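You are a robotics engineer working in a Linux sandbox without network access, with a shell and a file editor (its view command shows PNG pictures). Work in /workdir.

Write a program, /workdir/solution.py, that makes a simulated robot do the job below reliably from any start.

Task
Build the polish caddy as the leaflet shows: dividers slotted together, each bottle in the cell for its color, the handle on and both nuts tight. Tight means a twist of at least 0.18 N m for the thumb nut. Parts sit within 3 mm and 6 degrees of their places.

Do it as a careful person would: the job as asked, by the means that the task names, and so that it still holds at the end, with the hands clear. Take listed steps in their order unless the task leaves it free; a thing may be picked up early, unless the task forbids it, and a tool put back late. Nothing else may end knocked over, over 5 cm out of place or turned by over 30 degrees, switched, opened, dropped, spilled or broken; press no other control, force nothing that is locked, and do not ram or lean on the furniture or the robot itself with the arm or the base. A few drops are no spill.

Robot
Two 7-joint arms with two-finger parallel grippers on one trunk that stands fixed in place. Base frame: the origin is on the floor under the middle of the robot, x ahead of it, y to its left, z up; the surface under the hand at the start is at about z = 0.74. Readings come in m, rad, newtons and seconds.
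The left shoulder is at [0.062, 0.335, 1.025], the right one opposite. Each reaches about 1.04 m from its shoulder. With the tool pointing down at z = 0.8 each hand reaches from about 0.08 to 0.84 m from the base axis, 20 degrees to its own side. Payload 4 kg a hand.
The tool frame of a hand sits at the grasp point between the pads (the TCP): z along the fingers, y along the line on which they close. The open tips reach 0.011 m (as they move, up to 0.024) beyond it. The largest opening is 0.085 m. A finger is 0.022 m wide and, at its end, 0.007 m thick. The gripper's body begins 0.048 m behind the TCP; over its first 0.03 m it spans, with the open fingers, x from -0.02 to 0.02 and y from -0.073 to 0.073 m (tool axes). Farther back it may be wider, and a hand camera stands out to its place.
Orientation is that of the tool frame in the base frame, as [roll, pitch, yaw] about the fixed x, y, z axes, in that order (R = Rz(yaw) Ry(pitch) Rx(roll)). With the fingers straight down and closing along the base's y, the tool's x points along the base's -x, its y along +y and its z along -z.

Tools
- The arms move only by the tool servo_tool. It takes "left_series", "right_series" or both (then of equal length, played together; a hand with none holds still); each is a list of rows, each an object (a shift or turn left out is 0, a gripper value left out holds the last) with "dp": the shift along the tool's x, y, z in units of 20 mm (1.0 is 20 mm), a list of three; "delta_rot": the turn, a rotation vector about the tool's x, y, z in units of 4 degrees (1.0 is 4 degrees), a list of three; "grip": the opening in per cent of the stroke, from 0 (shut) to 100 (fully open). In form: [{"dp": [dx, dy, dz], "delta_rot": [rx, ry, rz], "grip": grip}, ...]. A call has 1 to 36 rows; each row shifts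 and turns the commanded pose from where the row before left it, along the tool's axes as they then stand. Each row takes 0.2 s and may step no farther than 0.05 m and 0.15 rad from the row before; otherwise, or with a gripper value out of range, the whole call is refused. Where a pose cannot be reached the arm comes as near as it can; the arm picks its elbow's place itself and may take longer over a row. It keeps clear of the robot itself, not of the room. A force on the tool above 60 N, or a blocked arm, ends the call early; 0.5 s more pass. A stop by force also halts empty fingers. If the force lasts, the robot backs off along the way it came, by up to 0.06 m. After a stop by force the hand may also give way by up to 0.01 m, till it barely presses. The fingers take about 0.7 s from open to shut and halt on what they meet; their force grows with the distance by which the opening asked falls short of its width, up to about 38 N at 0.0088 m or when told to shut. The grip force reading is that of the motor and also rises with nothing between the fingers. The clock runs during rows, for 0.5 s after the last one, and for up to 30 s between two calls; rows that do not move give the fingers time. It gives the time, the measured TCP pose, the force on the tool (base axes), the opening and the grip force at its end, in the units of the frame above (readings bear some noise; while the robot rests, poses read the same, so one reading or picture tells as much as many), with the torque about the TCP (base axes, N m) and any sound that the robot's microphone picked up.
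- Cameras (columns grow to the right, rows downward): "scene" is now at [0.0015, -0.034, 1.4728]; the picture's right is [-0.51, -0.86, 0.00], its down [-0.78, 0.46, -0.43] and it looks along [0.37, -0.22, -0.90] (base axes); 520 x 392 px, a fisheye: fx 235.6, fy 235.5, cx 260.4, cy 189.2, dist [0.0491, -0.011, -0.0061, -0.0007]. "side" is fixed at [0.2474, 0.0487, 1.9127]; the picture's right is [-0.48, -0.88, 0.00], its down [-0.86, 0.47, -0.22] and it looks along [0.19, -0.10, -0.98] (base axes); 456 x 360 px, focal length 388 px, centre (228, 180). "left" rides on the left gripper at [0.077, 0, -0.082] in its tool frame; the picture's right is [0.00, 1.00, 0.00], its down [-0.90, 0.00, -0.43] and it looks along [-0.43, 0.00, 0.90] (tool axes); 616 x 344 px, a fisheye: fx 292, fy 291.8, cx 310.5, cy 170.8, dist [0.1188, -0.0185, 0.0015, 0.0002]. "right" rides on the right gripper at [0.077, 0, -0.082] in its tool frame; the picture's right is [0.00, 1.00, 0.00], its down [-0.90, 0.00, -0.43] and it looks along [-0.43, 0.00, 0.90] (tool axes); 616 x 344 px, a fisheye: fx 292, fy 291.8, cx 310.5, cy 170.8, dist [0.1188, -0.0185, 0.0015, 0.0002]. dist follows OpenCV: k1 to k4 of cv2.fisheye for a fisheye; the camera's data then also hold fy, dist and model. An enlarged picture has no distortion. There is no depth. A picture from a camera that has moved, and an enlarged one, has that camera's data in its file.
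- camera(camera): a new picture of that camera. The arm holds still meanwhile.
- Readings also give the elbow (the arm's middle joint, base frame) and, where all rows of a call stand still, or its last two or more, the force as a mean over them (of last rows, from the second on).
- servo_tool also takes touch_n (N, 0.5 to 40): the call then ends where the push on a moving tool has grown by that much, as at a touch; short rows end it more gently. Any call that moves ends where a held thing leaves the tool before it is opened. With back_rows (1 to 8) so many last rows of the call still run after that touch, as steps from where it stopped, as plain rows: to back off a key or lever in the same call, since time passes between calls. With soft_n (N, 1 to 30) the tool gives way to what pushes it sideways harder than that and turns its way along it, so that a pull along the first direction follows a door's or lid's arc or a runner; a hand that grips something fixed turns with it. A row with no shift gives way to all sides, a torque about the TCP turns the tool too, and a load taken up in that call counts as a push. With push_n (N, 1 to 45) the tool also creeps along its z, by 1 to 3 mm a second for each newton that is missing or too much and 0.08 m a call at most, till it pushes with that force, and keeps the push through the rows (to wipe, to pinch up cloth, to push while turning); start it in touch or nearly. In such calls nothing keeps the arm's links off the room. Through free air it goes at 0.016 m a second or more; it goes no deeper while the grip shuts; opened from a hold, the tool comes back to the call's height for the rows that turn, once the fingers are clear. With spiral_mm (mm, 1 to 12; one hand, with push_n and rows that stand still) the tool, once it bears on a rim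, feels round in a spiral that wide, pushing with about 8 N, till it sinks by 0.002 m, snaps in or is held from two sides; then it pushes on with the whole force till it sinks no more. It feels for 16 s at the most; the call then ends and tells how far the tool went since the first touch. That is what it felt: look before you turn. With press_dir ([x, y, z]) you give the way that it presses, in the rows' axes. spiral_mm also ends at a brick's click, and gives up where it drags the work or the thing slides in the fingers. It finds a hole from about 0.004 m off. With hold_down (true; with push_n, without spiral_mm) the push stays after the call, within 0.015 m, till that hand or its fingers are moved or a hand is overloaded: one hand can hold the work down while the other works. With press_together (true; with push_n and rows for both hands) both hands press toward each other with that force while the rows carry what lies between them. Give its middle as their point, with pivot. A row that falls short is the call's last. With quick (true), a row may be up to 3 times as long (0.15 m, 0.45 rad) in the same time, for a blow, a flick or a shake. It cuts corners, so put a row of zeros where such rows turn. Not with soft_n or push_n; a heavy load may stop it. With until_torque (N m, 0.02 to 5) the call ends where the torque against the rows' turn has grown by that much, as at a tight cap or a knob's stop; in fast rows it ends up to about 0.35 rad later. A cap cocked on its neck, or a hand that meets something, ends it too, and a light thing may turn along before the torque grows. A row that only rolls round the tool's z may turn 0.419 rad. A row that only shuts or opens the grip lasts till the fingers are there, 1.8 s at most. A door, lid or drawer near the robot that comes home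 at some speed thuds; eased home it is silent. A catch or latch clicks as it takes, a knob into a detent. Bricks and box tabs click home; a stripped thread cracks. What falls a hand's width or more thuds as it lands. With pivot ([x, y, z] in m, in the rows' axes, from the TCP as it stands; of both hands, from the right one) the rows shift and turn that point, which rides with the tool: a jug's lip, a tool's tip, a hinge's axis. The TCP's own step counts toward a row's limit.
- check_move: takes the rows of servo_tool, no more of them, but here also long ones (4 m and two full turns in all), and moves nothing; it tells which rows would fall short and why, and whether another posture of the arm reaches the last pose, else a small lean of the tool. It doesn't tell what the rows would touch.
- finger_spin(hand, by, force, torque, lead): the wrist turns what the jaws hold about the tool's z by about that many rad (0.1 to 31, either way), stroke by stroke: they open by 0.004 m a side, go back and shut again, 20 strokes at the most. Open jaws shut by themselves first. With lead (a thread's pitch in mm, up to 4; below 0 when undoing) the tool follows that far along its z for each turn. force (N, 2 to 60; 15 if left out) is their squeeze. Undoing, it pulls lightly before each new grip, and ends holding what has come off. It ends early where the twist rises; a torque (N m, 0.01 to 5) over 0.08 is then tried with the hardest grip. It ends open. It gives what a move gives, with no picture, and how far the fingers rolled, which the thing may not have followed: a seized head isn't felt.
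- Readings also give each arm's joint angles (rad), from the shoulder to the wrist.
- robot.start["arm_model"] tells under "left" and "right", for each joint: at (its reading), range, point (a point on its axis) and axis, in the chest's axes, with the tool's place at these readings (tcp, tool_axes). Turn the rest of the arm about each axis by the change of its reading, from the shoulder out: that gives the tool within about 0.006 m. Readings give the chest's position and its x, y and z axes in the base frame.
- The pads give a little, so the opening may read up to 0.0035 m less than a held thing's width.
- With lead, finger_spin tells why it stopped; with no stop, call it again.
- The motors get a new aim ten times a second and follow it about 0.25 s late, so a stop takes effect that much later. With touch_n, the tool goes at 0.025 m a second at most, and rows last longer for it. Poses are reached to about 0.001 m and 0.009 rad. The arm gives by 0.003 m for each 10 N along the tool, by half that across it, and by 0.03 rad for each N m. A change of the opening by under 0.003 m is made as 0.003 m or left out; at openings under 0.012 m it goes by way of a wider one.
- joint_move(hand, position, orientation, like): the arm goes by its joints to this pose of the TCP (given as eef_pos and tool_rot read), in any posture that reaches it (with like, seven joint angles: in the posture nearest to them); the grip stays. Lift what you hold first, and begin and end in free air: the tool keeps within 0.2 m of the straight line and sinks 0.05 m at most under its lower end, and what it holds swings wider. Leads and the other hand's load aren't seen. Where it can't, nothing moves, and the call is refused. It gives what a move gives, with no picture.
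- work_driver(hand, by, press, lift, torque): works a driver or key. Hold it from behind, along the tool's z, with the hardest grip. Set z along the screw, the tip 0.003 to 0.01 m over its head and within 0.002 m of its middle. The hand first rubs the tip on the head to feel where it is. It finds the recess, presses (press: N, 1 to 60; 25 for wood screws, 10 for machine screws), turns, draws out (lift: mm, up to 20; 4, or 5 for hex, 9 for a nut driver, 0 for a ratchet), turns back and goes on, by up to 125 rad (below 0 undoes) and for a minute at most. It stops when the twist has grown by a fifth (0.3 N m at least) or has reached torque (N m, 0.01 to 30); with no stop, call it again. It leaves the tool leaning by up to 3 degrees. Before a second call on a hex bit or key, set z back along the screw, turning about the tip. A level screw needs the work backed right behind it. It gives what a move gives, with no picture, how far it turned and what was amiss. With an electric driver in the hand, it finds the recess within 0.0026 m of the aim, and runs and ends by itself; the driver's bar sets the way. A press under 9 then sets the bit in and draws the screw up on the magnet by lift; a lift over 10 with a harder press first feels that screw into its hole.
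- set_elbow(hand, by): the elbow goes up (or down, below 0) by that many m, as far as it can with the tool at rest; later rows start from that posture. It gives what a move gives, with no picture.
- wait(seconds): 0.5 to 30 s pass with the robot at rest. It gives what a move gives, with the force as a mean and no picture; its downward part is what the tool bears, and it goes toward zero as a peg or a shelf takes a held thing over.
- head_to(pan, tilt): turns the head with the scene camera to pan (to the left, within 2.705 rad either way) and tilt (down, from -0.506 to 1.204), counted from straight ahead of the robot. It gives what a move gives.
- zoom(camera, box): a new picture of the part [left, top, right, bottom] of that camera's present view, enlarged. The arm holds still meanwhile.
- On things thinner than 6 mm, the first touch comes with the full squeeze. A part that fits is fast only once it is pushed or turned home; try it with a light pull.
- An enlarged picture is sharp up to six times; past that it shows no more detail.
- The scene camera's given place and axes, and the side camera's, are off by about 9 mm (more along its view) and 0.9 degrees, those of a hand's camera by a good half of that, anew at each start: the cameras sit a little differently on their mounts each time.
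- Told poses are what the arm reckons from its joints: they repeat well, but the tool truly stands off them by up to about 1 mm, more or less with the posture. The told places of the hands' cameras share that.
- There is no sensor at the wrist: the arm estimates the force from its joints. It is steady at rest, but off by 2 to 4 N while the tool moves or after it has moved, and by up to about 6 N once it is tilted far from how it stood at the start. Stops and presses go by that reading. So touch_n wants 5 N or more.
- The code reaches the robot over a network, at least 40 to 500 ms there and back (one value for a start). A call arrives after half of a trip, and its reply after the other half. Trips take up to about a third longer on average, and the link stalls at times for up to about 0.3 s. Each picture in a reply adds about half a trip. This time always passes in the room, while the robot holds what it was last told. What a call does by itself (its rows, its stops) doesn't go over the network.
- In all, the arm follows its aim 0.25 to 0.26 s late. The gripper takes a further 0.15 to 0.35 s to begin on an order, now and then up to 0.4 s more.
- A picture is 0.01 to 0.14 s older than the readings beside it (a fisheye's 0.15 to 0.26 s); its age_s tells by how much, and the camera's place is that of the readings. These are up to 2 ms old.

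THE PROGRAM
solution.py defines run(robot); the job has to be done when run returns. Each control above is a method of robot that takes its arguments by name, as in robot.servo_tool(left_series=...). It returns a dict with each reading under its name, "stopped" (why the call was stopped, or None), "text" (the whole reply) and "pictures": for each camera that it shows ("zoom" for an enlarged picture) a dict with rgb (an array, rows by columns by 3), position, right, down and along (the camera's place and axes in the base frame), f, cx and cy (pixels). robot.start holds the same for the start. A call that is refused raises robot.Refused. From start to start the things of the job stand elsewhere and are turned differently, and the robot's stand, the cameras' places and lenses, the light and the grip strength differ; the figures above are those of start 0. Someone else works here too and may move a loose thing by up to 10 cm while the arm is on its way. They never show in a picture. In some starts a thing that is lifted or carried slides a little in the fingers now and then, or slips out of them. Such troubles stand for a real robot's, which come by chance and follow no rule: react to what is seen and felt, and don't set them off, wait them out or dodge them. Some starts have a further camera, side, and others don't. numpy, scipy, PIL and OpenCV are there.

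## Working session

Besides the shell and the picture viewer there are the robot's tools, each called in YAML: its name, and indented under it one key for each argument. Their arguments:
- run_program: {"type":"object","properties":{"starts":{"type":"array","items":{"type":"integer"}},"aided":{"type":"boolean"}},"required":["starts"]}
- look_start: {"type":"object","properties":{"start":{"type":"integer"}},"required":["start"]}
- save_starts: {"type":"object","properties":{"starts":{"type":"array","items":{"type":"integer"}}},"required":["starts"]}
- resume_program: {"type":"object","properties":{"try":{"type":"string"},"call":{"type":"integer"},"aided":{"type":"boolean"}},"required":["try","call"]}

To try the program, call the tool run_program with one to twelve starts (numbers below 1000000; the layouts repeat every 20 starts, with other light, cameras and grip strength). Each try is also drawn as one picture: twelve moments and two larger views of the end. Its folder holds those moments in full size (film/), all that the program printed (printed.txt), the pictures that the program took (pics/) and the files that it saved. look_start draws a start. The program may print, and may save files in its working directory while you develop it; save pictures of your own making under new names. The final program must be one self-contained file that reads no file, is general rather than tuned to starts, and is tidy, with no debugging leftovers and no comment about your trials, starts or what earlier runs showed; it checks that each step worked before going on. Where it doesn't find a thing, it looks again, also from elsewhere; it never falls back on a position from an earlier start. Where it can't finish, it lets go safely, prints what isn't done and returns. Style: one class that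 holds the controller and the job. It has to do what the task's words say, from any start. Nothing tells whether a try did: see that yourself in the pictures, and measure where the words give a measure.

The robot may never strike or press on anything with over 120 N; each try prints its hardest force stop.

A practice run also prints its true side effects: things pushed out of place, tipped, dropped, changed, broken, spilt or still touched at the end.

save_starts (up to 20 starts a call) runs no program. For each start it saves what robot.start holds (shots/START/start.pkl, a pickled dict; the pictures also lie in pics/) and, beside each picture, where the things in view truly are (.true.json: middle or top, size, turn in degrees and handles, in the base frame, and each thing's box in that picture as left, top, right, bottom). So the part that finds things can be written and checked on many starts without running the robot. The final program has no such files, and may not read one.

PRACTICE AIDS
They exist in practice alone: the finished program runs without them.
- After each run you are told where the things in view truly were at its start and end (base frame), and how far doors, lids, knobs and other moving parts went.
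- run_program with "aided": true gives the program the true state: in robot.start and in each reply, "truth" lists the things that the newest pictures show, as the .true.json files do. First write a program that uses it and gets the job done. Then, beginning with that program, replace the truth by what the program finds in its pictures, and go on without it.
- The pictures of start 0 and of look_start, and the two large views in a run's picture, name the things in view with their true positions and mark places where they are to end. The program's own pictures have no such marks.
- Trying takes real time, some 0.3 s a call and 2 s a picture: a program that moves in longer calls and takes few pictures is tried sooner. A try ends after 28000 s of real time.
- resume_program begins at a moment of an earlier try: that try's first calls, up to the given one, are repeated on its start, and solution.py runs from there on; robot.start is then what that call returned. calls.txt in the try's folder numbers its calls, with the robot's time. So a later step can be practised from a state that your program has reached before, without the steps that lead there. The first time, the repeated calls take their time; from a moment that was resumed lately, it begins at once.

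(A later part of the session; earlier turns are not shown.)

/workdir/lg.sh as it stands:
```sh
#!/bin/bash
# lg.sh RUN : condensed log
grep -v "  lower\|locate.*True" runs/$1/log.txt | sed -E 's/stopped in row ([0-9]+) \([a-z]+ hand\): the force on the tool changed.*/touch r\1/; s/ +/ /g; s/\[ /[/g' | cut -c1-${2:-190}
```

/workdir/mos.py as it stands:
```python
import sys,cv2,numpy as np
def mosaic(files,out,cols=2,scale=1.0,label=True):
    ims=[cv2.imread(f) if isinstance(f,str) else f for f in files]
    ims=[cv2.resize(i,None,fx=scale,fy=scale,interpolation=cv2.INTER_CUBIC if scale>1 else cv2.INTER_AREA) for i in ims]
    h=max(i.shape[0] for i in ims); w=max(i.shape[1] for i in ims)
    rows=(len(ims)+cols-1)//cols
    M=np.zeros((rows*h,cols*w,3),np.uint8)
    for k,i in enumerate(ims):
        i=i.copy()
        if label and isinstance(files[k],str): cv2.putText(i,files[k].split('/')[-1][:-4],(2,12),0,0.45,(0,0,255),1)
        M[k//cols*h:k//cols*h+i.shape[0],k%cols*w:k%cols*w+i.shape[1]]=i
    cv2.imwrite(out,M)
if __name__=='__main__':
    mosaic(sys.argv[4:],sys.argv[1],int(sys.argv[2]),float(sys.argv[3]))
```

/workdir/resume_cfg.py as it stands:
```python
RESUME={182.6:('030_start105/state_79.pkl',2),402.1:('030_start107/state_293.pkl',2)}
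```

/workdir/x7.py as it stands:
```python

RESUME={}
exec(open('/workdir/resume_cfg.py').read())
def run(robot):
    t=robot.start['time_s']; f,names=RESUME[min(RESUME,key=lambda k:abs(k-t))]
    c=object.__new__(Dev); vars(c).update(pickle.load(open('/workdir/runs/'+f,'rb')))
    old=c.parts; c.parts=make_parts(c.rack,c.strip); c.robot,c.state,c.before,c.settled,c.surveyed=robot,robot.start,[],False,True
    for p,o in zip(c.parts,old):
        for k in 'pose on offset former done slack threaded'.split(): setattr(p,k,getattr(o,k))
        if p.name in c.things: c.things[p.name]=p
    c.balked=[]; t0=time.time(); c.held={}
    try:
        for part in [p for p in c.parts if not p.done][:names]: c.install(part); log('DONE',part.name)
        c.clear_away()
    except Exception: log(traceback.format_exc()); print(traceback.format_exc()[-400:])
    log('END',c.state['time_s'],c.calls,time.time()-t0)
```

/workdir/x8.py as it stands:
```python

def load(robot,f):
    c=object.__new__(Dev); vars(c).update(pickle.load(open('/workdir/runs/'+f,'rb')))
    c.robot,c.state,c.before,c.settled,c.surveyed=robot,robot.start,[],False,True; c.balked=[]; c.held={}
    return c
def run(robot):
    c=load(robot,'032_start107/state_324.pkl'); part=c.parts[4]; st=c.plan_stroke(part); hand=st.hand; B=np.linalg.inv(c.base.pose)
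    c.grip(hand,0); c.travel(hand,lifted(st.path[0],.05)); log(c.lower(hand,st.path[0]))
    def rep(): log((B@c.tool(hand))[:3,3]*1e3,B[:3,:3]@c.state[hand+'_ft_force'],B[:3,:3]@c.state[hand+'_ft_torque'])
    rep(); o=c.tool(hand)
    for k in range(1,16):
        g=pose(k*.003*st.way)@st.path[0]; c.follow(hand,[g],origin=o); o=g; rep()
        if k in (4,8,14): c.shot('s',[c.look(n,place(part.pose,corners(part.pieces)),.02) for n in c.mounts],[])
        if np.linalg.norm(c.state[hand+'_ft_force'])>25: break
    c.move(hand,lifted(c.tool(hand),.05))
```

run_program:
  starts: [52,53,54,55,56,57,58,59,60,61]

```text
start 52: the program ran to its end; ended at 1407 s after 735 calls; force stops 0; side effects: none; picture: runs/034_start52/film.png
truly, at the start (base frame, m): caddy base middle [0.399, -0.163, 0.759], turned -98.0 degrees; long divider middle [0.422, 0.225, 0.767], turned -75.0 degrees; short divider middle [0.359, 0.269, 0.767], turned -75.0 degrees; short divider middle [0.389, 0.156, 0.767], turned -75.0 degrees; short divider middle [0.311, 0.256, 0.767], turned -75.0 degrees; short divider middle [0.34, 0.144, 0.767], turned -75.0 degrees; gel polish bottle middle [0.301, -0.512, 0.778], turned -38.0 degrees; gel polish bottle middle [0.284, -0.314, 0.778], turned -113.0 degrees; gel polish bottle middle [0.329, -0.381, 0.778], turned 153.0 degrees; gel polish bottle middle [0.345, -0.455, 0.778], turned 95.0 degrees; gel polish bottle middle [0.393, -0.618, 0.778], turned -71.0 degrees; gel polish bottle middle [0.368, -0.528, 0.778], turned 178.0 degrees; gel polish bottle middle [0.285, -0.157, 0.778], turned 44.0 degrees; gel polish bottle middle [0.566, -0.403, 0.778], turned -32.0 degrees; gel polish bottle middle [0.267, -0.625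, 0.778], turned -28.0 degrees; gel polish bottle middle [0.257, -0.426, 0.778], turned 131.0 degrees
truly, at the end (base frame, m): caddy base middle [0.399, -0.163, 0.759], turned -98.0 degrees; long divider middle [0.399, -0.162, 0.773], turned -98.0 degrees; short divider middle [0.402, -0.143, 0.773], turned 172.0 degrees; short divider middle [0.408, -0.103, 0.773], turned -8.0 degrees; short divider middle [0.31, 0.256, 0.767], turned -75.0 degrees; short divider middle [0.34, 0.144, 0.767], turned -75.0 degrees; gel polish bottle middle [0.301, -0.512, 0.778], turned -38.0 degrees; gel polish bottle middle [0.284, -0.314, 0.778], turned -113.0 degrees; gel polish bottle middle [0.329, -0.381, 0.778], turned 153.0 degrees; gel polish bottle middle [0.345, -0.455, 0.778], turned 95.0 degrees; gel polish bottle middle [0.393, -0.618, 0.778], turned -71.0 degrees; gel polish bottle middle [0.368, -0.528, 0.778], turned 178.0 degrees; gel polish bottle middle [0.285, -0.157, 0.778], turned 44.0 degrees; gel polish bottle middle [0.419, -0.165, 0.792], turned -8.0 degrees; gel polish bottle middle [0.267, -0.625, 0.778], turned -28.0 degrees; gel polish bottle middle [0.257, -0.426, 0.778], turned 131.0 degrees

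start 53: the program ran to its end; ended at 2790 s after 1415 calls; force stops 0; side effects: pc rest tipped; picture: runs/034_start53/film.png
truly, at the start (base frame, m): caddy base middle [0.55, -0.028, 0.759], turned 89.0 degrees; long divider middle [0.597, 0.29, 0.767], turned -104.0 degrees; short divider middle [0.562, 0.359, 0.767], turned -104.0 degrees; short divider middle [0.534, 0.246, 0.767], turned -104.0 degrees; short divider middle [0.513, 0.371, 0.767], turned -104.0 degrees; short divider middle [0.486, 0.258, 0.767], turned -104.0 degrees; gel polish bottle middle [0.372, -0.473, 0.778], turned -90.0 degrees; gel polish bottle middle [0.549, -0.48, 0.778], turned 139.0 degrees; gel polish bottle middle [0.355, -0.235, 0.778], turned 59.0 degrees; gel polish bottle middle [0.434, -0.106, 0.778], turned -174.0 degrees; gel polish bottle middle [0.526, -0.285, 0.778], turned 111.0 degrees; gel polish bottle middle [0.409, -0.568, 0.778], turned 69.0 degrees; gel polish bottle middle [0.741, -0.138, 0.778], turned -152.0 degrees; gel polish bottle middle [0.463, -0.3, 0.778], turned -55.0 degrees; gel polish bottle middle [0.519, -0.41, 0.778], turned -111.0 degrees; gel polish bottle middle [0.725, -0.059, 0.778], turned -175.0 degrees
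truly, at the end (base frame, m): caddy base middle [0.55, -0.028, 0.759], turned 89.0 degrees; long divider middle [0.549, -0.029, 0.773], turned -91.0 degrees; short divider middle [0.549, -0.048, 0.773], turned 179.0 degrees; short divider middle [0.653, -0.304, 0.759], turned -101.0 degrees; short divider middle [0.515, 0.371, 0.767], turned -104.0 degrees; short divider middle [0.484, 0.259, 0.767], turned -104.0 degrees; gel polish bottle middle [0.372, -0.473, 0.778], turned -90.0 degrees; gel polish bottle middle [0.549, -0.48, 0.778], turned 139.0 degrees; gel polish bottle middle [0.355, -0.235, 0.778], turned 59.0 degrees; gel polish bottle middle [0.434, -0.106, 0.778], turned -174.0 degrees; gel polish bottle middle [0.526, -0.285, 0.778], turned 111.0 degrees; gel polish bottle middle [0.409, -0.568, 0.778], turned 69.0 degrees; gel polish bottle middle [0.735, -0.206, 0.757], turned -167.0 degrees; gel polish bottle middle [0.529, -0.029, 0.792], turned 52.0 degrees; gel polish bottle middle [0.519, -0.41, 0.778], turned -111.0 degrees; gel polish bottle middle [0.725, -0.059, 0.778], turned -175.0 degrees

start 54: the program ran to its end; ended at 2830 s after 1137 calls; force stops 0; side effects: none; picture: runs/034_start54/film.png
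truly, at the start (base frame, m): caddy base middle [0.365, -0.032, 0.759], turned 88.0 degrees; long divider middle [0.428, 0.279, 0.767], turned -95.0 degrees; short divider middle [0.382, 0.341, 0.767], turned -95.0 degrees; short divider middle [0.373, 0.225, 0.767], turned -95.0 degrees; short divider middle [0.333, 0.345, 0.767], turned -95.0 degrees; short divider middle [0.323, 0.229, 0.767], turned -95.0 degrees; gel polish bottle middle [0.438, -0.321, 0.778], turned -104.0 degrees; gel polish bottle middle [0.411, -0.609, 0.778], turned 171.0 degrees; gel polish bottle middle [0.327, -0.514, 0.778], turned -46.0 degrees; gel polish bottle middle [0.607, -0.194, 0.778], turned 75.0 degrees; gel polish bottle middle [0.293, -0.39, 0.778], turned 25.0 degrees; gel polish bottle middle [0.304, -0.259, 0.778], turned 120.0 degrees; gel polish bottle middle [0.476, 0.1, 0.778], turned -55.0 degrees; gel polish bottle middle [0.243, -0.152, 0.778], turned -57.0 degrees; gel polish bottle middle [0.438, -0.416, 0.778], turned -19.0 degrees; gel polish bottle middle [0.472, -0.181, 0.778], turned -55.0 degrees
truly, at the end (base frame, m): caddy base middle [0.365, -0.031, 0.759], turned 89.0 degrees; long divider middle [0.365, -0.032, 0.773], turned 89.0 degrees; short divider middle [0.365, -0.051, 0.773], turned 179.0 degrees; short divider middle [0.364, -0.092, 0.773], turned 179.0 degrees; short divider middle [0.332, 0.345, 0.767], turned -95.0 degrees; short divider middle [0.323, 0.229, 0.767], turned -95.0 degrees; gel polish bottle middle [0.438, -0.321, 0.778], turned -104.0 degrees; gel polish bottle middle [0.411, -0.609, 0.778], turned 171.0 degrees; gel polish bottle middle [0.327, -0.514, 0.778], turned -46.0 degrees; gel polish bottle middle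 [0.607, -0.194, 0.778], turned 75.0 degrees; gel polish bottle middle [0.293, -0.39, 0.778], turned 25.0 degrees; gel polish bottle middle [0.304, -0.259, 0.778], turned 120.0 degrees; gel polish bottle middle [0.476, 0.108, 0.778], turned -57.0 degrees; gel polish bottle middle [0.243, -0.152, 0.778], turned -57.0 degrees; gel polish bottle middle [0.346, 0.009, 0.792], turned 54.0 degrees; gel polish bottle middle [0.459, -0.207, 0.778], turned -21.0 degrees

start 55: the program ran to its end; ended at 1738 s after 758 calls; force stops 0; side effects: none; picture: runs/034_start55/film.png
truly, at the start (base frame, m): caddy base middle [0.421, -0.163, 0.759], turned -86.0 degrees; long divider middle [0.436, 0.181, 0.767], turned -109.0 degrees; short divider middle [0.407, 0.252, 0.767], turned -109.0 degrees; short divider middle [0.37, 0.142, 0.767], turned -109.0 degrees; short divider middle [0.36, 0.268, 0.767], turned -109.0 degrees; short divider middle [0.322, 0.158, 0.767], turned -109.0 degrees; gel polish bottle middle [0.288, -0.44, 0.778], turned 45.0 degrees; gel polish bottle middle [0.379, -0.709, 0.778], turned -168.0 degrees; gel polish bottle middle [0.327, -0.159, 0.778], turned -78.0 degrees; gel polish bottle middle [0.287, -0.223, 0.778], turned 33.0 degrees; gel polish bottle middle [0.468, -0.388, 0.778], turned 109.0 degrees; gel polish bottle middle [0.315, -0.356, 0.778], turned 72.0 degrees; gel polish bottle middle [0.509, -0.492, 0.778], turned -50.0 degrees; gel polish bottle middle [0.537, -0.375, 0.778], turned 75.0 degrees; gel polish bottle middle [0.406, -0.396, 0.778], turned 71.0 degrees; gel polish bottle middle [0.48, -0.621, 0.778], turned -6.0 degrees
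truly, at the end (base frame, m): caddy base middle [0.421, -0.163, 0.759], turned -86.0 degrees; long divider middle [0.421, -0.163, 0.773], turned -86.0 degrees; short divider middle [0.42, -0.143, 0.773], turned -176.0 degrees; short divider middle [0.417, -0.103, 0.773], turned -176.0 degrees; short divider middle [0.359, 0.268, 0.767], turned -109.0 degrees; short divider middle [0.322, 0.158, 0.767], turned -109.0 degrees; gel polish bottle middle [0.288, -0.44, 0.778], turned 45.0 degrees; gel polish bottle middle [0.379, -0.709, 0.778], turned -168.0 degrees; gel polish bottle middle [0.327, -0.159, 0.778], turned -78.0 degrees; gel polish bottle middle [0.287, -0.223, 0.778], turned 33.0 degrees; gel polish bottle middle [0.468, -0.388, 0.778], turned 109.0 degrees; gel polish bottle middle [0.315, -0.356, 0.778], turned 72.0 degrees; gel polish bottle middle [0.509, -0.492, 0.778], turned -50.0 degrees; gel polish bottle middle [0.537, -0.375, 0.778], turned 75.0 degrees; gel polish bottle middle [0.444, -0.201, 0.792], turned -158.0 degrees; gel polish bottle middle [0.48, -0.621, 0.778], turned -6.0 degrees

start 56: the program ran to its end; ended at 2568 s after 1080 calls; force stops 0; side effects: none; picture: runs/034_start56/film.png
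truly, at the start (base frame, m): caddy base middle [0.503, -0.129, 0.759], turned 90.0 degrees; long divider middle [0.642, 0.248, 0.767], turned -91.0 degrees; short divider middle [0.593, 0.307, 0.767], turned -91.0 degrees; short divider middle [0.592, 0.191, 0.767], turned -91.0 degrees; short divider middle [0.543, 0.307, 0.767], turned -91.0 degrees; short divider middle [0.542, 0.191, 0.767], turned -91.0 degrees; gel polish bottle middle [0.601, -0.321, 0.778], turned -63.0 degrees; gel polish bottle middle [0.399, -0.187, 0.778], turned -3.0 degrees; gel polish bottle middle [0.453, -0.553, 0.778], turned 139.0 degrees; gel polish bottle middle [0.647, -0.534, 0.778], turned -98.0 degrees; gel polish bottle middle [0.619, -0.196, 0.778], turned 2.0 degrees; gel polish bottle middle [0.515, -0.466, 0.778], turned 86.0 degrees; gel polish bottle middle [0.773, -0.168, 0.778], turned 162.0 degrees; gel polish bottle middle [0.539, -0.404, 0.778], turned -160.0 degrees; gel polish bottle middle [0.686, -0.446, 0.778], turned -45.0 degrees; gel polish bottle middle [0.461, -0.397, 0.778], turned 57.0 degrees
truly, at the end (base frame, m): caddy base middle [0.503, -0.129, 0.759], turned 90.0 degrees; long divider middle [0.503, -0.128, 0.773], turned -91.0 degrees; short divider middle [0.504, -0.149, 0.773], turned 0.0 degrees; short divider middle [0.503, -0.188, 0.773], turned 180.0 degrees; short divider middle [0.543, 0.307, 0.767], turned -91.0 degrees; short divider middle [0.542, 0.191, 0.767], turned -91.0 degrees; gel polish bottle middle [0.601, -0.321, 0.778], turned -63.0 degrees; gel polish bottle middle [0.399, -0.187, 0.778], turned -3.0 degrees; gel polish bottle middle [0.453, -0.553, 0.778], turned 139.0 degrees; gel polish bottle middle [0.647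, -0.534, 0.778], turned -98.0 degrees; gel polish bottle middle [0.619, -0.196, 0.778], turned 2.0 degrees; gel polish bottle middle [0.515, -0.466, 0.778], turned 86.0 degrees; gel polish bottle middle [0.483, -0.17, 0.792], turned -119.0 degrees; gel polish bottle middle [0.539, -0.404, 0.778], turned -160.0 degrees; gel polish bottle middle [0.686, -0.446, 0.778], turned -45.0 degrees; gel polish bottle middle [0.461, -0.397, 0.778], turned 57.0 degrees

start 57: the program ran to its end; ended at 3930 s after 1681 calls; force stops 0; side effects: pc rest tipped; pc nut1 on the floor; picture: runs/034_start57/film.png
truly, at the start (base frame, m): caddy base middle [0.403, -0.104, 0.759], turned -95.0 degrees; long divider middle [0.591, 0.248, 0.767], turned -92.0 degrees; short divider middle [0.543, 0.307, 0.767], turned -92.0 degrees; short divider middle [0.539, 0.191, 0.767], turned -92.0 degrees; short divider middle [0.493, 0.309, 0.767], turned -92.0 degrees; short divider middle [0.489, 0.193, 0.767], turned -92.0 degrees; gel polish bottle middle [0.506, -0.264, 0.778], turned 170.0 degrees; gel polish bottle middle [0.723, -0.235, 0.778], turned -74.0 degrees; gel polish bottle middle [0.431, -0.417, 0.778], turned -121.0 degrees; gel polish bottle middle [0.655, -0.358, 0.778], turned 13.0 degrees; gel polish bottle middle [0.55, -0.08, 0.778], turned 111.0 degrees; gel polish bottle middle [0.544, -0.624, 0.778], turned 129.0 degrees; gel polish bottle middle [0.738, -0.098, 0.778], turned 152.0 degrees; gel polish bottle middle [0.552, -0.393, 0.778], turned -173.0 degrees; gel polish bottle middle [0.527, -0.164, 0.778], turned -67.0 degrees; gel polish bottle middle [0.543, -0.01, 0.778], turned 4.0 degrees
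truly, at the end (base frame, m): caddy base middle [0.403, -0.104, 0.759], turned -95.0 degrees; long divider middle [0.403, -0.104, 0.773], turned 85.0 degrees; short divider middle [0.407, -0.079, 0.797], turned -5.0 degrees; short divider middle [0.409, -0.044, 0.773], turned 175.0 degrees; short divider middle [0.487, 0.302, 0.767], turned -84.0 degrees; short divider middle [0.499, 0.186, 0.767], turned -84.0 degrees; gel polish bottle middle [0.506, -0.264, 0.778], turned 170.0 degrees; gel polish bottle middle [0.723, -0.235, 0.778], turned -74.0 degrees; gel polish bottle middle [0.431, -0.417, 0.778], turned -121.0 degrees; gel polish bottle middle [0.655, -0.358, 0.778], turned 13.0 degrees; gel polish bottle middle [0.55, -0.08, 0.778], turned 111.0 degrees; gel polish bottle middle [0.544, -0.624, 0.778], turned 129.0 degrees; gel polish bottle middle [0.429, -0.066, 0.792], turned 163.0 degrees; gel polish bottle middle [0.552, -0.393, 0.778], turned -173.0 degrees; gel polish bottle middle [0.527, -0.164, 0.778], turned -67.0 degrees; gel polish bottle middle [0.467, 0.106, 0.757], turned 95.0 degrees

start 58: the program ran to its end; ended at 2780 s after 1393 calls; force stops 0; side effects: pc rest tipped; picture: runs/034_start58/film.png
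truly, at the start (base frame, m): caddy base middle [0.528, -0.133, 0.759], turned 84.0 degrees; long divider middle [0.533, 0.261, 0.767], turned -81.0 degrees; short divider middle [0.475, 0.311, 0.767], turned -81.0 degrees; short divider middle [0.493, 0.196, 0.767], turned -81.0 degrees; short divider middle [0.425, 0.303, 0.767], turned -81.0 degrees; short divider middle [0.443, 0.189, 0.767], turned -81.0 degrees; gel polish bottle middle [0.387, -0.452, 0.778], turned 97.0 degrees; gel polish bottle middle [0.682, -0.41, 0.778], turned -1.0 degrees; gel polish bottle middle [0.337, -0.3, 0.778], turned -4.0 degrees; gel polish bottle middle [0.521, -0.61, 0.778], turned 63.0 degrees; gel polish bottle middle [0.397, -0.347, 0.778], turned 149.0 degrees; gel polish bottle middle [0.502, -0.457, 0.778], turned 126.0 degrees; gel polish bottle middle [0.391, 0.018, 0.778], turned 31.0 degrees; gel polish bottle middle [0.37, -0.237, 0.778], turned -173.0 degrees; gel polish bottle middle [0.566, -0.401, 0.778], turned 74.0 degrees; gel polish bottle middle [0.511, -0.542, 0.778], turned -58.0 degrees
truly, at the end (base frame, m): caddy base middle [0.528, -0.133, 0.759], turned 84.0 degrees; long divider middle [0.528, -0.132, 0.773], turned 84.0 degrees; short divider middle [0.364, -0.082, 0.759], turned 101.0 degrees; short divider middle [0.521, -0.192, 0.782], turned -5.0 degrees; short divider middle [0.425, 0.303, 0.767], turned -81.0 degrees; short divider middle [0.443, 0.188, 0.767], turned -81.0 degrees; gel polish bottle middle [0.387, -0.452, 0.778], turned 97.0 degrees; gel polish bottle middle [0.682, -0.41, 0.778], turned -1.0 degrees; gel polish bottle middle [0.337, -0.3, 0.778], turned -4.0 degrees; gel polish bottle middle [0.521, -0.61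, 0.778], turned 63.0 degrees; gel polish bottle middle [0.397, -0.347, 0.778], turned 149.0 degrees; gel polish bottle middle [0.499, -0.211, 0.792], turned -77.0 degrees; gel polish bottle middle [0.391, 0.018, 0.778], turned 31.0 degrees; gel polish bottle middle [0.37, -0.237, 0.778], turned -173.0 degrees; gel polish bottle middle [0.566, -0.401, 0.778], turned 74.0 degrees; gel polish bottle middle [0.511, -0.542, 0.778], turned -58.0 degrees

start 59: the program ran to its end; ended at 2290 s after 1049 calls; force stops 0; side effects: none; picture: runs/034_start59/film.png
truly, at the start (base frame, m): caddy base middle [0.524, -0.142, 0.759], turned -94.0 degrees; long divider middle [0.511, 0.18, 0.767], turned -94.0 degrees; short divider middle [0.466, 0.242, 0.767], turned -94.0 degrees; short divider middle [0.457, 0.126, 0.767], turned -94.0 degrees; short divider middle [0.416, 0.245, 0.767], turned -94.0 degrees; short divider middle [0.407, 0.129, 0.767], turned -94.0 degrees; gel polish bottle middle [0.448, -0.366, 0.778], turned -163.0 degrees; gel polish bottle middle [0.569, -0.464, 0.778], turned 90.0 degrees; gel polish bottle middle [0.398, -0.264, 0.778], turned -94.0 degrees; gel polish bottle middle [0.346, -0.454, 0.778], turned 121.0 degrees; gel polish bottle middle [0.651, -0.508, 0.778], turned -118.0 degrees; gel polish bottle middle [0.458, -0.488, 0.778], turned -132.0 degrees; gel polish bottle middle [0.693, -0.374, 0.778], turned 8.0 degrees; gel polish bottle middle [0.488, -0.623, 0.778], turned -8.0 degrees; gel polish bottle middle [0.376, -0.319, 0.778], turned 0.0 degrees; gel polish bottle middle [0.372, -0.524, 0.778], turned -149.0 degrees
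truly, at the end (base frame, m): caddy base middle [0.524, -0.142, 0.759], turned -94.0 degrees; long divider middle [0.524, -0.142, 0.773], turned 86.0 degrees; short divider middle [0.525, -0.122, 0.773], turned -4.0 degrees; short divider middle [0.383, -0.044, 0.741], turned -75.0 degrees; short divider middle [0.415, 0.246, 0.767], turned -94.0 degrees; short divider middle [0.408, 0.13, 0.767], turned -94.0 degrees; gel polish bottle middle [0.448, -0.366, 0.778], turned -163.0 degrees; gel polish bottle middle [0.569, -0.464, 0.778], turned 90.0 degrees; gel polish bottle middle [0.398, -0.264, 0.778], turned -94.0 degrees; gel polish bottle middle [0.346, -0.454, 0.778], turned 121.0 degrees; gel polish bottle middle [0.651, -0.508, 0.778], turned -118.0 degrees; gel polish bottle middle [0.458, -0.488, 0.778], turned -132.0 degrees; gel polish bottle middle [0.545, -0.104, 0.792], turned -3.0 degrees; gel polish bottle middle [0.488, -0.623, 0.778], turned -8.0 degrees; gel polish bottle middle [0.376, -0.319, 0.778], turned 0.0 degrees; gel polish bottle middle [0.372, -0.524, 0.778], turned -149.0 degrees

start 60: the program ran to its end; ended at 2101 s after 908 calls; force stops 0; side effects: none; picture: runs/034_start60/film.png
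truly, at the start (base frame, m): caddy base middle [0.365, -0.08, 0.759], turned 89.0 degrees; long divider middle [0.612, 0.225, 0.767], turned -84.0 degrees; short divider middle [0.557, 0.278, 0.767], turned -84.0 degrees; short divider middle [0.568, 0.163, 0.767], turned -84.0 degrees; short divider middle [0.507, 0.273, 0.767], turned -84.0 degrees; short divider middle [0.518, 0.158, 0.767], turned -84.0 degrees; gel polish bottle middle [0.36, -0.448, 0.778], turned 141.0 degrees; gel polish bottle middle [0.575, -0.31, 0.778], turned 156.0 degrees; gel polish bottle middle [0.298, -0.569, 0.778], turned 84.0 degrees; gel polish bottle middle [0.393, -0.374, 0.778], turned 101.0 degrees; gel polish bottle middle [0.458, -0.414, 0.778], turned -82.0 degrees; gel polish bottle middle [0.46, -0.266, 0.778], turned -147.0 degrees; gel polish bottle middle [0.493, -0.327, 0.778], turned -20.0 degrees; gel polish bottle middle [0.532, -0.226, 0.778], turned 26.0 degrees; gel polish bottle middle [0.464, -0.12, 0.778], turned 131.0 degrees; gel polish bottle middle [0.76, -0.177, 0.778], turned -148.0 degrees
truly, at the end (base frame, m): caddy base middle [0.365, -0.08, 0.759], turned 89.0 degrees; long divider middle [0.365, -0.081, 0.773], turned -91.0 degrees; short divider middle [0.365, -0.101, 0.773], turned -1.0 degrees; short divider middle [0.364, -0.14, 0.773], turned 180.0 degrees; short divider middle [0.507, 0.273, 0.767], turned -84.0 degrees; short divider middle [0.519, 0.158, 0.767], turned -84.0 degrees; gel polish bottle middle [0.36, -0.448, 0.778], turned 141.0 degrees; gel polish bottle middle [0.575, -0.31, 0.778], turned 156.0 degrees; gel polish bottle middle [0.298, -0.569, 0.778], turned 84.0 degrees; gel polish bottle middle [0.393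, -0.374, 0.778], turned 101.0 degrees; gel polish bottle middle [0.458, -0.414, 0.778], turned -82.0 degrees; gel polish bottle middle [0.46, -0.266, 0.778], turned -147.0 degrees; gel polish bottle middle [0.493, -0.327, 0.778], turned -20.0 degrees; gel polish bottle middle [0.532, -0.226, 0.778], turned 26.0 degrees; gel polish bottle middle [0.345, -0.039, 0.792], turned -4.0 degrees; gel polish bottle middle [0.76, -0.177, 0.778], turned -148.0 degrees

start 61: the program ran to its end; ended at 1090 s after 345 calls; force stops 0; side effects: none; picture: runs/034_start61/film.png
truly, at the start (base frame, m): caddy base middle [0.522, -0.004, 0.759], turned -87.0 degrees; long divider middle [0.568, 0.318, 0.767], turned -89.0 degrees; short divider middle [0.518, 0.376, 0.767], turned -89.0 degrees; short divider middle [0.519, 0.26, 0.767], turned -89.0 degrees; short divider middle [0.468, 0.375, 0.767], turned -89.0 degrees; short divider middle [0.469, 0.259, 0.767], turned -89.0 degrees; gel polish bottle middle [0.405, -0.244, 0.778], turned 73.0 degrees; gel polish bottle middle [0.367, -0.05, 0.778], turned -153.0 degrees; gel polish bottle middle [0.424, -0.177, 0.778], turned 131.0 degrees; gel polish bottle middle [0.694, -0.414, 0.778], turned 21.0 degrees; gel polish bottle middle [0.692, -0.144, 0.778], turned 77.0 degrees; gel polish bottle middle [0.55, -0.241, 0.778], turned -26.0 degrees; gel polish bottle middle [0.587, -0.391, 0.778], turned -70.0 degrees; gel polish bottle middle [0.627, -0.291, 0.778], turned 26.0 degrees; gel polish bottle middle [0.452, -0.347, 0.778], turned 67.0 degrees; gel polish bottle middle [0.368, 0.011, 0.778], turned -23.0 degrees
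truly, at the end (base frame, m): caddy base middle [0.522, -0.004, 0.759], turned -87.0 degrees; long divider middle [0.599, 0.239, 0.747], turned -90.0 degrees; short divider middle [0.517, 0.375, 0.767], turned -90.0 degrees; short divider middle [0.518, 0.259, 0.767], turned -90.0 degrees; short divider middle [0.467, 0.374, 0.767], turned -90.0 degrees; short divider middle [0.468, 0.258, 0.767], turned -90.0 degrees; gel polish bottle middle [0.405, -0.244, 0.778], turned 73.0 degrees; gel polish bottle middle [0.367, -0.05, 0.778], turned -153.0 degrees; gel polish bottle middle [0.424, -0.177, 0.778], turned 131.0 degrees; gel polish bottle middle [0.694, -0.414, 0.778], turned 21.0 degrees; gel polish bottle middle [0.692, -0.144, 0.778], turned 77.0 degrees; gel polish bottle middle [0.55, -0.241, 0.778], turned -26.0 degrees; gel polish bottle middle [0.587, -0.391, 0.778], turned -70.0 degrees; gel polish bottle middle [0.627, -0.291, 0.778], turned 26.0 degrees; gel polish bottle middle [0.452, -0.347, 0.778], turned 67.0 degrees; gel polish bottle middle [0.368, 0.011, 0.778], turned -23.0 degrees
```

```bash
cd /workdir; for s in 52 53 54 55 56 57 58 59 60 61; do echo "== $s: $(grep -E 'INJECT|DONE|GAVEUP|Traceback|END' runs/034_start$s/log.txt | sed -E 's/\(.*//; s/ divider//; s/ bottle//; s/the .*does not.*/X/' | tr '\n' '|' | cut -c1-420)"; done
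```

```text
== 52: INJECT long base |DONE long|INJECT short 1 here |DONE short 1|INJECT short 2 base |DONE short 2|INJECT blue base |DONE blue|INJECT handle base |DONE handle|INJECT nut 1 here |DONE nut 1|END 1406.2 735 2985.941416978836|
== 53: INJECT long table |DONE long|INJECT short 1 here |GAVEUP short 1 X|INJECT short 2 base |DONE short 2|INJECT blue base |DONE blue|INJECT handle here |GAVEUP handle the handle is not to be found|INJECT nut 1 here |DONE nut 1|END 2789.8 1415 5764.514488697052|
== 54: DONE long|INJECT short 1 here |DONE short 1|INJECT short 2 base |DONE short 2|INJECT white here |DONE white|INJECT handle here |GAVEUP handle X|DONE nut 1|END 2829.9 1137 5953.387288570404|
== 55: INJECT long base |DONE long|INJECT short 1 here |DONE short 1|INJECT short 2 base |DONE short 2|INJECT white here |DONE white|INJECT handle here |DONE handle|INJECT nut 1 here |DONE nut 1|END 1736.5 758 3608.9846234321594|
== 56: INJECT long table |DONE long|INJECT short 1 here |DONE short 1|INJECT short 2 base |DONE short 2|INJECT purple here |DONE purple|INJECT handle here |GAVEUP handle X|INJECT nut 1 base |DONE nut 1|END 2567.4 1080 5293.074392080307|
== 57: INJECT long here |DONE long|INJECT short 1 here |DONE short 1|INJECT short 2 base |GAVEUP short 2 X|INJECT purple here |DONE purple|INJECT handle here |GAVEUP handle X|INJECT nut 1 base |GAVEUP nut 1 the nut 1 is not to be found|END 3910.3 1681 7134.855686903|
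== 58: INJECT long table |DONE long|INJECT short 1 here |DONE short 1|INJECT short 2 base |GAVEUP short 2 X|INJECT pink here |DONE pink|INJECT handle here |GAVEUP handle the handle is not to be found|INJECT nut 1 base |GAVEUP nut 1 the nut 1 is not to be found|END 2759.4 1393 5716.954700469971|
== 59: INJECT long here |DONE long|INJECT short 1 here |GAVEUP short 1 X|INJECT short 2 base |DONE short 2|INJECT purple here |DONE purple|INJECT handle base |DONE handle|INJECT nut 1 base |DONE nut 1|END 2289.6 1049 4793.8100690841675|
== 60: INJECT long base |DONE long|INJECT short 1 here |DONE short 1|INJECT short 2 base |DONE short 2|INJECT white here |DONE white|INJECT handle base |DONE handle|INJECT nut 1 base |DONE nut 1|END 2098.9 908 4029.3949167728424|
== 61: INJECT long here |GAVEUP long X|END 1089.4 345 2768.6227991580963|
```

```bash
cd /workdir; python3 ev.py 034
```

```text
52 |long: LOST#67(379.1,-156.5,136.5,-98.2) againL85 againR122 ins!21 |s1: LOST#207(382.0,154.4,107.9,-75.3) againR224 againL263 |s2: LOST#323(412.9,-117.4,135.8,-8.1) againL341 againR379 |blue: LOST#434(415.4,-148.2,139.1,16.6) againR451 |handle: LOST#510(407.3,-149.8,133.7,81.9) againR527 |nut1: LOST#589(297.0,-54.5,93.8,22.7) againL608 relay againR642 relay againR679 c!nut[95]0.00 c!nut[96]0.00 pick! c!nut[97]0.00 loc+nut againR699 sits! END 1406. 735 2985.
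53 |long: LOST#66(591.7,290.6,142.0,75.8) againN83 againL108 DROP#118 pick! againL138 LOST#164(383.5,-31.2,300.5,37.0) DROP#164 DROP#166 travel! againR175 |s1: LOST#235(528.3,249.6,133.1,76.1) againN252 againL277 pick! againL307 againR345 ins!19*2 ins!22 ins!19 ins!20*2 ins!22 againR535 ins!19*2 ins!20*2 ins!19*2 ins!22 againR709 relay againR732 relay againR767 relay againR802 relay againR837 relay againR872 relay |s2: LOST#915(553.8,-27.9,134.8,-0.9) againL933 againR972 |blue: LOST#1028(532.5,-22.8,139.8,32.7) againR1045 |handle: LOST#1104(659.9,-7.8,108.2,89.7) c!handle's[154]0.06 c!purple[155]0.01 loc!handle's loc!purple againN1130 c!handle's[163]0.04 loc!handle's againR1183 relay pick! c!handle's[176]0.04 loc!handle's againR1213 relay pick! c!handle's[183]0.03 loc!handle's againN1243 c!handle's[188]0.05 loc!handle's c!handle's[207]0.05 loc!handle's |nut1: LOST#1361(423.1,153.1,135.2,-28
54 |long: LOST#66(427.7,277.9,88.6,-94.7) DROP#66 travel! DROP#67 travel! againL84 againR122 |s1: LOST#183(366.1,225.9,109.2,-95.2) againN200 againN225 againN252 againL277 againR315 |s2: LOST#376(349.0,-57.4,135.9,-1.4) againR393 c!short[52]0.07 c!short[53]0.09 pick! c!short[54]0.04 againR419 LOST#432(382.1,7.8,156.4,0.3) DROP#432 travel! againL449 againR487 |white: LOST#547(425.4,-430.4,142.0,-17.2) againR564 |handle: LOST#624(530.8,-53.4,138.1,90.3) c!handle's[89]0.38 c!black[90]0.06 loc+handle's loc+black againN641 againN666 againN691 againL744 c!handle[113]0.20 c!handle[115]0.18 pick! againN807 againN832 againN885 againN910 againN935 againN960 againN985 |nut1: LOST#1013(565.2,201.8,140.5,35.8) DROP#1013 travel! againL1031 relay againL1067 relay againL1101 sits! END 2829. 1137 5953.
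55 |long: LOST#66(436.8,-158.1,134.7,-86.4) againL84 againR121 |s1: LOST#178(362.1,144.6,148.6,71.2) againL195 againR232 |s2: LOST#292(413.9,-118.4,136.1,3.5) againL310 againR348 |white: LOST#409(393.4,-382.7,111.8,-14.3) againR426 relay againR462 |handle: LOST#525(559.9,-103.0,99.5,90.6) againR612 againL650 |nut1: LOST#703(307.3,-68.3,129.7,112.1) againR722 sits! END 1736. 758 3608.
56 |long: LOST#66(634.2,248.4,149.3,-90.6) againL83 |s1: LOST#155(585.2,190.9,116.4,-91.0) againN172 againL197 againR235 |s2: LOST#289(513.6,-146.3,114.6,-0.4) againR306 |purple: LOST#372(778.9,-148.8,133.9,1.2) againR389 relay againR425 relay c!purple[60]0.00 c!purple[61]0.00 pick! c!purple[62]0.02 loc!purple againR451 relay againR486 relay againR519 |handle: LOST#578(704.2,-85.3,132.9,91.2) againR595 DROP#605 pick! againR625 LOST#636(733.5,-137.7,40.9,-48.2) DROP#636 pick! againR654 LOST#665(738.8,-138.1,24.4,-46.7) DROP#665 pick! againR683 LOST#694(744.0,-137.8,24.1,-45.3) DROP#694 pick! againR712 LOST#723(746.5,-137.9,20.8,135.9) DROP#723 pick! againR741 LOST#752(751.0,-138.8,23.6,-42.3) DROP#752 pick! againR770 relay LOST#782(755.0,-138.7,99.4,139.2) DROP#782 travel! againR800 relay LOST#811(761.5,-138.3,28.4,142.4) DROP#811 pick! againR829 relay LOST#840(763.6,-137.9,27.0,142.7) DROP#
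57 |long: LOST#66(585.6,248.5,141.0,-92.3) againN83 againL108 pick! againL138 LOST#152(458.5,25.2,288.0,37.1) DROP#152 pick! againL172 againR210 |s1: LOST#265(534.6,192.3,121.6,-92.0) againL282 pick! c!rack[42]0.33 loc+rack againN311 againN336 againN361 againL386 ins!19 ins!22 ins!18 ins!16 ins!18 ins!23 ins!24 againL590 ins!19*3 ins!18 ins!19 ins!23 ins!25 againL766 relay againL790 againR828 |s2: LOST#888(395.4,-95.5,133.3,-5.4) againN919 againN958 againN983 againN1008 againN1033 againN1058 againN1072 againN1097 againN1122 againN1147 againN1161 |purple: LOST#1194(751.3,-86.4,111.8,22.8) againR1213 |handle: LOST#1273(634.8,-114.2,104.6,94.3) c!handle's[186]0.07 c!black[187]0.07 loc+handle's loc!black againN1299 againR1324 relay pick! againR1354 relay pick! againN1384 againN1409 againN1434 againN1459 againN1484 againN1509 againN1534 againN1559 |nut1: LOST#1593(371.1,-263.6,140.0,88.6) loc!nu
58 |long: LOST#67(356.9,-82.8,100.8,-81.0) againL84 againR122 |s1: LOST#179(499.1,196.6,144.9,98.8) againN197 againR222 againL260 |s2: LOST#314(528.5,-171.5,133.0,-5.5) againR331 againL369 ins!19 ins!20 ins!18 ins!19*2 ins!24 ins!20 againL555 ins!20 ins!19 ins!20 ins!19 ins!24 ins!23 ins!20 againL739 relay againL764 relay againL799 relay againL834 relay againL869 relay againL904 relay againL939 relay againL974 relay |pink: LOST#1017(492.0,-473.9,102.0,-20.3) againR1034 |handle: LOST#1093(659.5,-75.2,138.7,94.5) c!handle's[150]0.15 loc!handle's c!handle's[169]0.11 loc!handle's |nut1: LOST#1203(528.9,12.1,140.4,-89.0) c!handle's[173]0.16 loc!handle's againL1221 relay c!handle's[180]0.17 loc!handle's againL1254 c!nut[184]0.18 c!nut[186]0.18 pick! c!handle's[188]0.17 loc!handle's againL1287 relay c!handle's[194]0.09 loc!handle's loc!nut*6 END 2759. 1393 5716.
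59 |long: LOST#67(518.2,178.8,117.5,-94.1) againN84 againL109 againR147 |s1: LOST#209(463.5,126.3,105.9,85.8) againL227 DROP#237 pick! againL257 relay againL292 relay againL327 relay againL362 relay againL397 relay againL432 relay againL467 relay againL502 relay againL537 relay againL572 relay |s2: LOST#614(513.5,-122.5,134.3,-4.2) againR631 |purple: LOST#700(703.1,-359.1,99.9,-7.4) againR717 relay againR753 |handle: LOST#813(524.7,-135.3,135.5,85.8) againL830 againR868 |nut1: LOST#925(514.8,-286.5,141.3,-58.7) againR942 relay againR976 relay againR1013 sits! END 2289. 1049 4793.
60 |long: LOST#74(347.3,-94.2,134.8,-90.7) againR91 againL128 ins!20 |s1: LOST#215(562.2,160.6,118.3,-84.4) againL232 againR269 |s2: LOST#323(380.6,-112.2,133.9,-0.4) againR340 againL377 |white: LOST#438(475.3,-135.8,112.3,35.3) againL456 relay againR492 |handle: LOST#552(337.9,-88.2,134.9,89.1) againL569 |nut1: LOST#631(379.6,53.3,104.2,72.4) againN649 c!base[89]0.44 loc!base*4 loc+base againL691 relay c!base[96]0.44 loc!base*4 loc+base againR744 relay againR780 LOST#791(491.6,14.0,30.1,-18.6) DROP#791 pick! c!base[109]0.45 loc!base*4 loc+base againR826 LOST#838(490.5,14.8,148.1,-19.2) DROP#838 travel! c!base[116]0.44 loc!base*4 loc+base againR872 sits! END 2098. 908 4029.
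61 |long: LOST#67(561.0,317.2,107.4,-89.2) againN84 againN109 againN134 againN159 againN184 againN209 againN234 againN259 againN284 againN310 againN335 END 1089. 345 2768.
```

```bash
cd /workdir; ./lg.sh 034_start53 175 | sed -n '/INJECT short divider 1/,/#400/p' | grep -v "touch r\|rest " | head -50; echo; ./lg.sh 034_start53 175 | sed -n '/PLAN #709/,/PLAN #802/p' | grep -v "touch r\|rest " | head -24
```

```text
INJECT short divider 1 here (529.3,249.4,93.6,76.0)
 #235 LOST short divider 1 (528.3,249.6,133.1,76.1)
 [30] #246 inspect (542.0,246.7,30.6,125.0) -> (531.1,251.4,20.5,75.2) tilt 89 match 0.75 merit 1.03
 [31] #249 inspect (537.9,286.3,12.9,-90.3) -> (494.7,261.4,20.9,75.6) tilt 91 match 0.75 merit 1.02
 [32] #252 inspect (534.4,248.0,8.0,-104.0) -> (530.2,250.4,20.0,-107.8) tilt 89 match 0.85 merit 1.13
 rummage short divider 1 True (530.2,250.4,20.0,-107.8) tilt 89 on rack 120s
PLAN #252 t481 short divider 1 at (530.2,250.4,20.0,-107.8) NONE
 #252 SHOVE
 #259 shoved
 #259 DOUBT
 [34] #271 inspect (510.4,192.9,14.2,-102.1) -> (510.3,192.0,8.1,-105.1) tilt 72 match 0.92 merit 1.38
 [35] #274 inspect (527.5,235.6,16.2,-47.0) -> (510.1,192.0,8.2,-105.2) tilt 72 match 0.90 merit 1.35
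 [36] #277 inspect (534.4,248.0,8.0,-104.0) -> (510.4,192.0,7.9,-105.2) tilt 72 match 0.92 merit 1.38
 rummage short divider 1 True (510.4,192.0,7.9,-105.2) tilt 72 on None 201s
PLAN #277 t552 short divider 1 at (510.4,192.0,7.9,-105.2) left gimpro13/18 w38 lean 0 effort 49.2 handover (440.8,14.0,260.7,0.8) tilt 38 9s
 [38] #282 confirm short divider 1 True 0.93/146 moved [-0.89 -0.42 -0.02]
 [39] #285 confirm short divider 1 True 0.98/123 moved [-0.15 -0.07 0.03]
 #287 DOUBT
 #289 pick False 0.0119
 [40] #301 inspect (474.1,200.3,28.9,-95.2) -> (487.5,232.7,24.5,-98.6) tilt 96 match 0.43 merit 0.70
 [41] #304 inspect (535.1,221.0,15.1,-175.8) -> (489.5,190.8,44.9,77.7) tilt 170 match 0.82 merit 1.09
 [42] #307 inspect (534.4,248.0,8.0,-104.0) -> (506.7,229.7,31.8,-104.1) tilt 64 match 0.50 merit 0.73
 rummage short divider 1 True (489.5,190.8,44.9,77.7) tilt 170 on None 139s
PLAN #307 t638 short divider 1 at (489.5,190.8,44.9,77.7) left gimpro6/18 w3 lean 20 effort 62.1 handover (441.4,14.9,279.3,-60.0) tilt 95 2s
 [44] #311 confirm short divider 1 True 0.94/137 moved [-0.22 1.05 0.39]
 [45] #314 confirm short divider 1 True 0.98/121 moved [-0.63 0.14 0.11]
 #317 pick True 0.0026
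 [46] #325 sees True 0.87/233 [1.93 0.1 1.42 -0.12 -0.36 0.24]
 [47] #330 sees True 0.89/229 [-0.02 0.16 0.04 0.01 -0.01 -0.11]
 joint_move left
 #338 pick True 0.0026
PLAN #345 t742 short divider 1 at (405.7,-489.3,339.9,-102.0) right g8/18 w3 lean 30 effort 19.1 
 [49] #351 gauge ok base 0.88/860 [-0.92 1.25 -0.02 0.07] body 0.59/203 [0.12 -0.3 -1.06 -0.09 -0.11 -0.03] rel [0.49 0.85 64.5 -0.14 0.17 -0.3 ]
 [50] #358 gauge ok base 0.76/843 [0.03 -0.09 -0.02 -0.01] body 0.58/184 [-0.17 -0.07 0.16 -0.06 0.01 0.09] rel [0.45 -0.4 32.73 0.19 -0.18 -0.12]
 [51] #372 gauge ok base 0.77/846 [0.17 0.26 -0.03 0.01] body 0.63/160 [0.39 0.02 0.17 -0.04 -1.68 -0.04] rel [-0.15 -0.01 20.06 0.21 1.61 0.18]
 #373 insert False height 18.9
 [52] #378 gauge ok base 0.83/873 [-0.07 -0.14 -0.02 0.02] body 0.57/200 [-0.18 -0.03 -0.58 -0.14 1.56 0.02] rel [0.71 -0.53 63.5 -0.15 -0.58 -0.29]
 [53] #385 gauge ok base 0.76/851 [-0.01 0.06 -0.04 0.05] body 0.69/186 [-0.16 -0.05 0.15 0.15 0.09 0.07] rel [-1.33 -0.19 32.07 0.18 0.31 0.08]
 [54] #399 gauge ok base 0.78/838 [-0.25 -0.1 0.01 -0.02] body 0.59/155 [0.48 0.01 0.31 -0.08 -1.76 -0.02] rel [-0.53 0.43 19.42 0.03 1.62 0.05]

PLAN #709 t1017 short divider 1 at (406.2,-491.9,341.0,-102.1) right g8/18 w3 lean 24 effort 202.7 stop (655.5,-321.2,48.7,-102.1) tilt 64 1s
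 [93] #726 inspect (660.5,-304.4,37.5,-98.8) -> (659.5,-304.3,37.3,-101.6) tilt 180 match 0.93 merit 1.55
 [94] #729 inspect (541.5,256.3,26.9,138.7) -> (523.0,199.9,9.0,169.6) tilt 53 match 0.34 merit 0.56
 [95] #732 inspect (534.4,248.0,8.0,-104.0) -> (516.9,255.3,28.0,-10.3) tilt 93 match 0.40 merit 0.58
 rummage short divider 1 True (659.6,-304.3,38.0,-101.6) tilt 180 on None 198s
PLAN #732 t1039 short divider 1 at (659.6,-304.3,38.0,-101.6) right gimpro6/18 w3 lean 0 effort 215.7 stop (652.0,-306.0,48.0,-101.6) tilt 180 2s
 [97] #736 confirm short divider 1 True 0.80/184 moved [0.35 0.47 0.17]
 [98] #739 confirm short divider 1 True 0.88/175 moved [0.64 0.12 -0.1 ]
 #742 pick True 0.0026
 [99] #761 inspect (652.5,-304.4,37.8,-100.0) -> (651.9,-303.7,37.1,-101.7) tilt 179 match 0.92 merit 1.54
 [100] #764 inspect (529.3,208.1,14.4,179.0) -> (526.8,229.0,33.1,-14.5) tilt 130 match 0.38 merit 0.61
 [101] #767 inspect (534.4,248.0,8.0,-104.0) -> (485.5,255.2,11.4,76.0) tilt 90 match 0.71 merit 0.83
 rummage short divider 1 True (652.1,-303.8,38.0,-101.7) tilt 180 on None 176s
PLAN #767 t1126 short divider 1 at (652.1,-303.8,38.0,-101.7) right gimpro6/18 w3 lean 0 effort 215.7 stop (652.0,-306.0,48.0,-101.7) tilt 180 6s
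 [103] #771 confirm short divider 1 True 0.75/183 moved [0.61 0.23 0.28]
 [104] #774 confirm short divider 1 True 0.84/178 moved [0.04 0.12 -0.04]
 #777 pick True 0.0026
 [105] #796 inspect (653.2,-304.8,37.3,-99.0) -> (652.3,-305.5,36.8,-101.5) tilt 180 match 0.93 merit 1.55
 [106] #799 inspect (534.8,249.8,27.5,-35.9) -> (527.4,208.9,20.8,174.1) tilt 77 match 0.38 merit 0.60
 [107] #802 inspect (534.4,248.0,8.0,-104.0) -> (512.6,264.1,4.3,-103.7) tilt 38 match 0.56 merit 0.67
 rummage short divider 1 True (652.4,-305.5,38.0,-101.5) tilt 180 on None 134s
PLAN #802 t1217 short divider 1 at (652.4,-305.5,38.0,-101.5) right gimpro6/18 w3 lean 0 effort 215.7 stop (652.0,-306.0,48.0,-101.5) tilt 180 3s
```

```bash
cd /workdir; python3 mos.py /tmp/m.jpg 1 0.85 runs/034_start53/04[167]_*.jpg runs/034_start53/050_*.jpg
```

```text
(no output)
```

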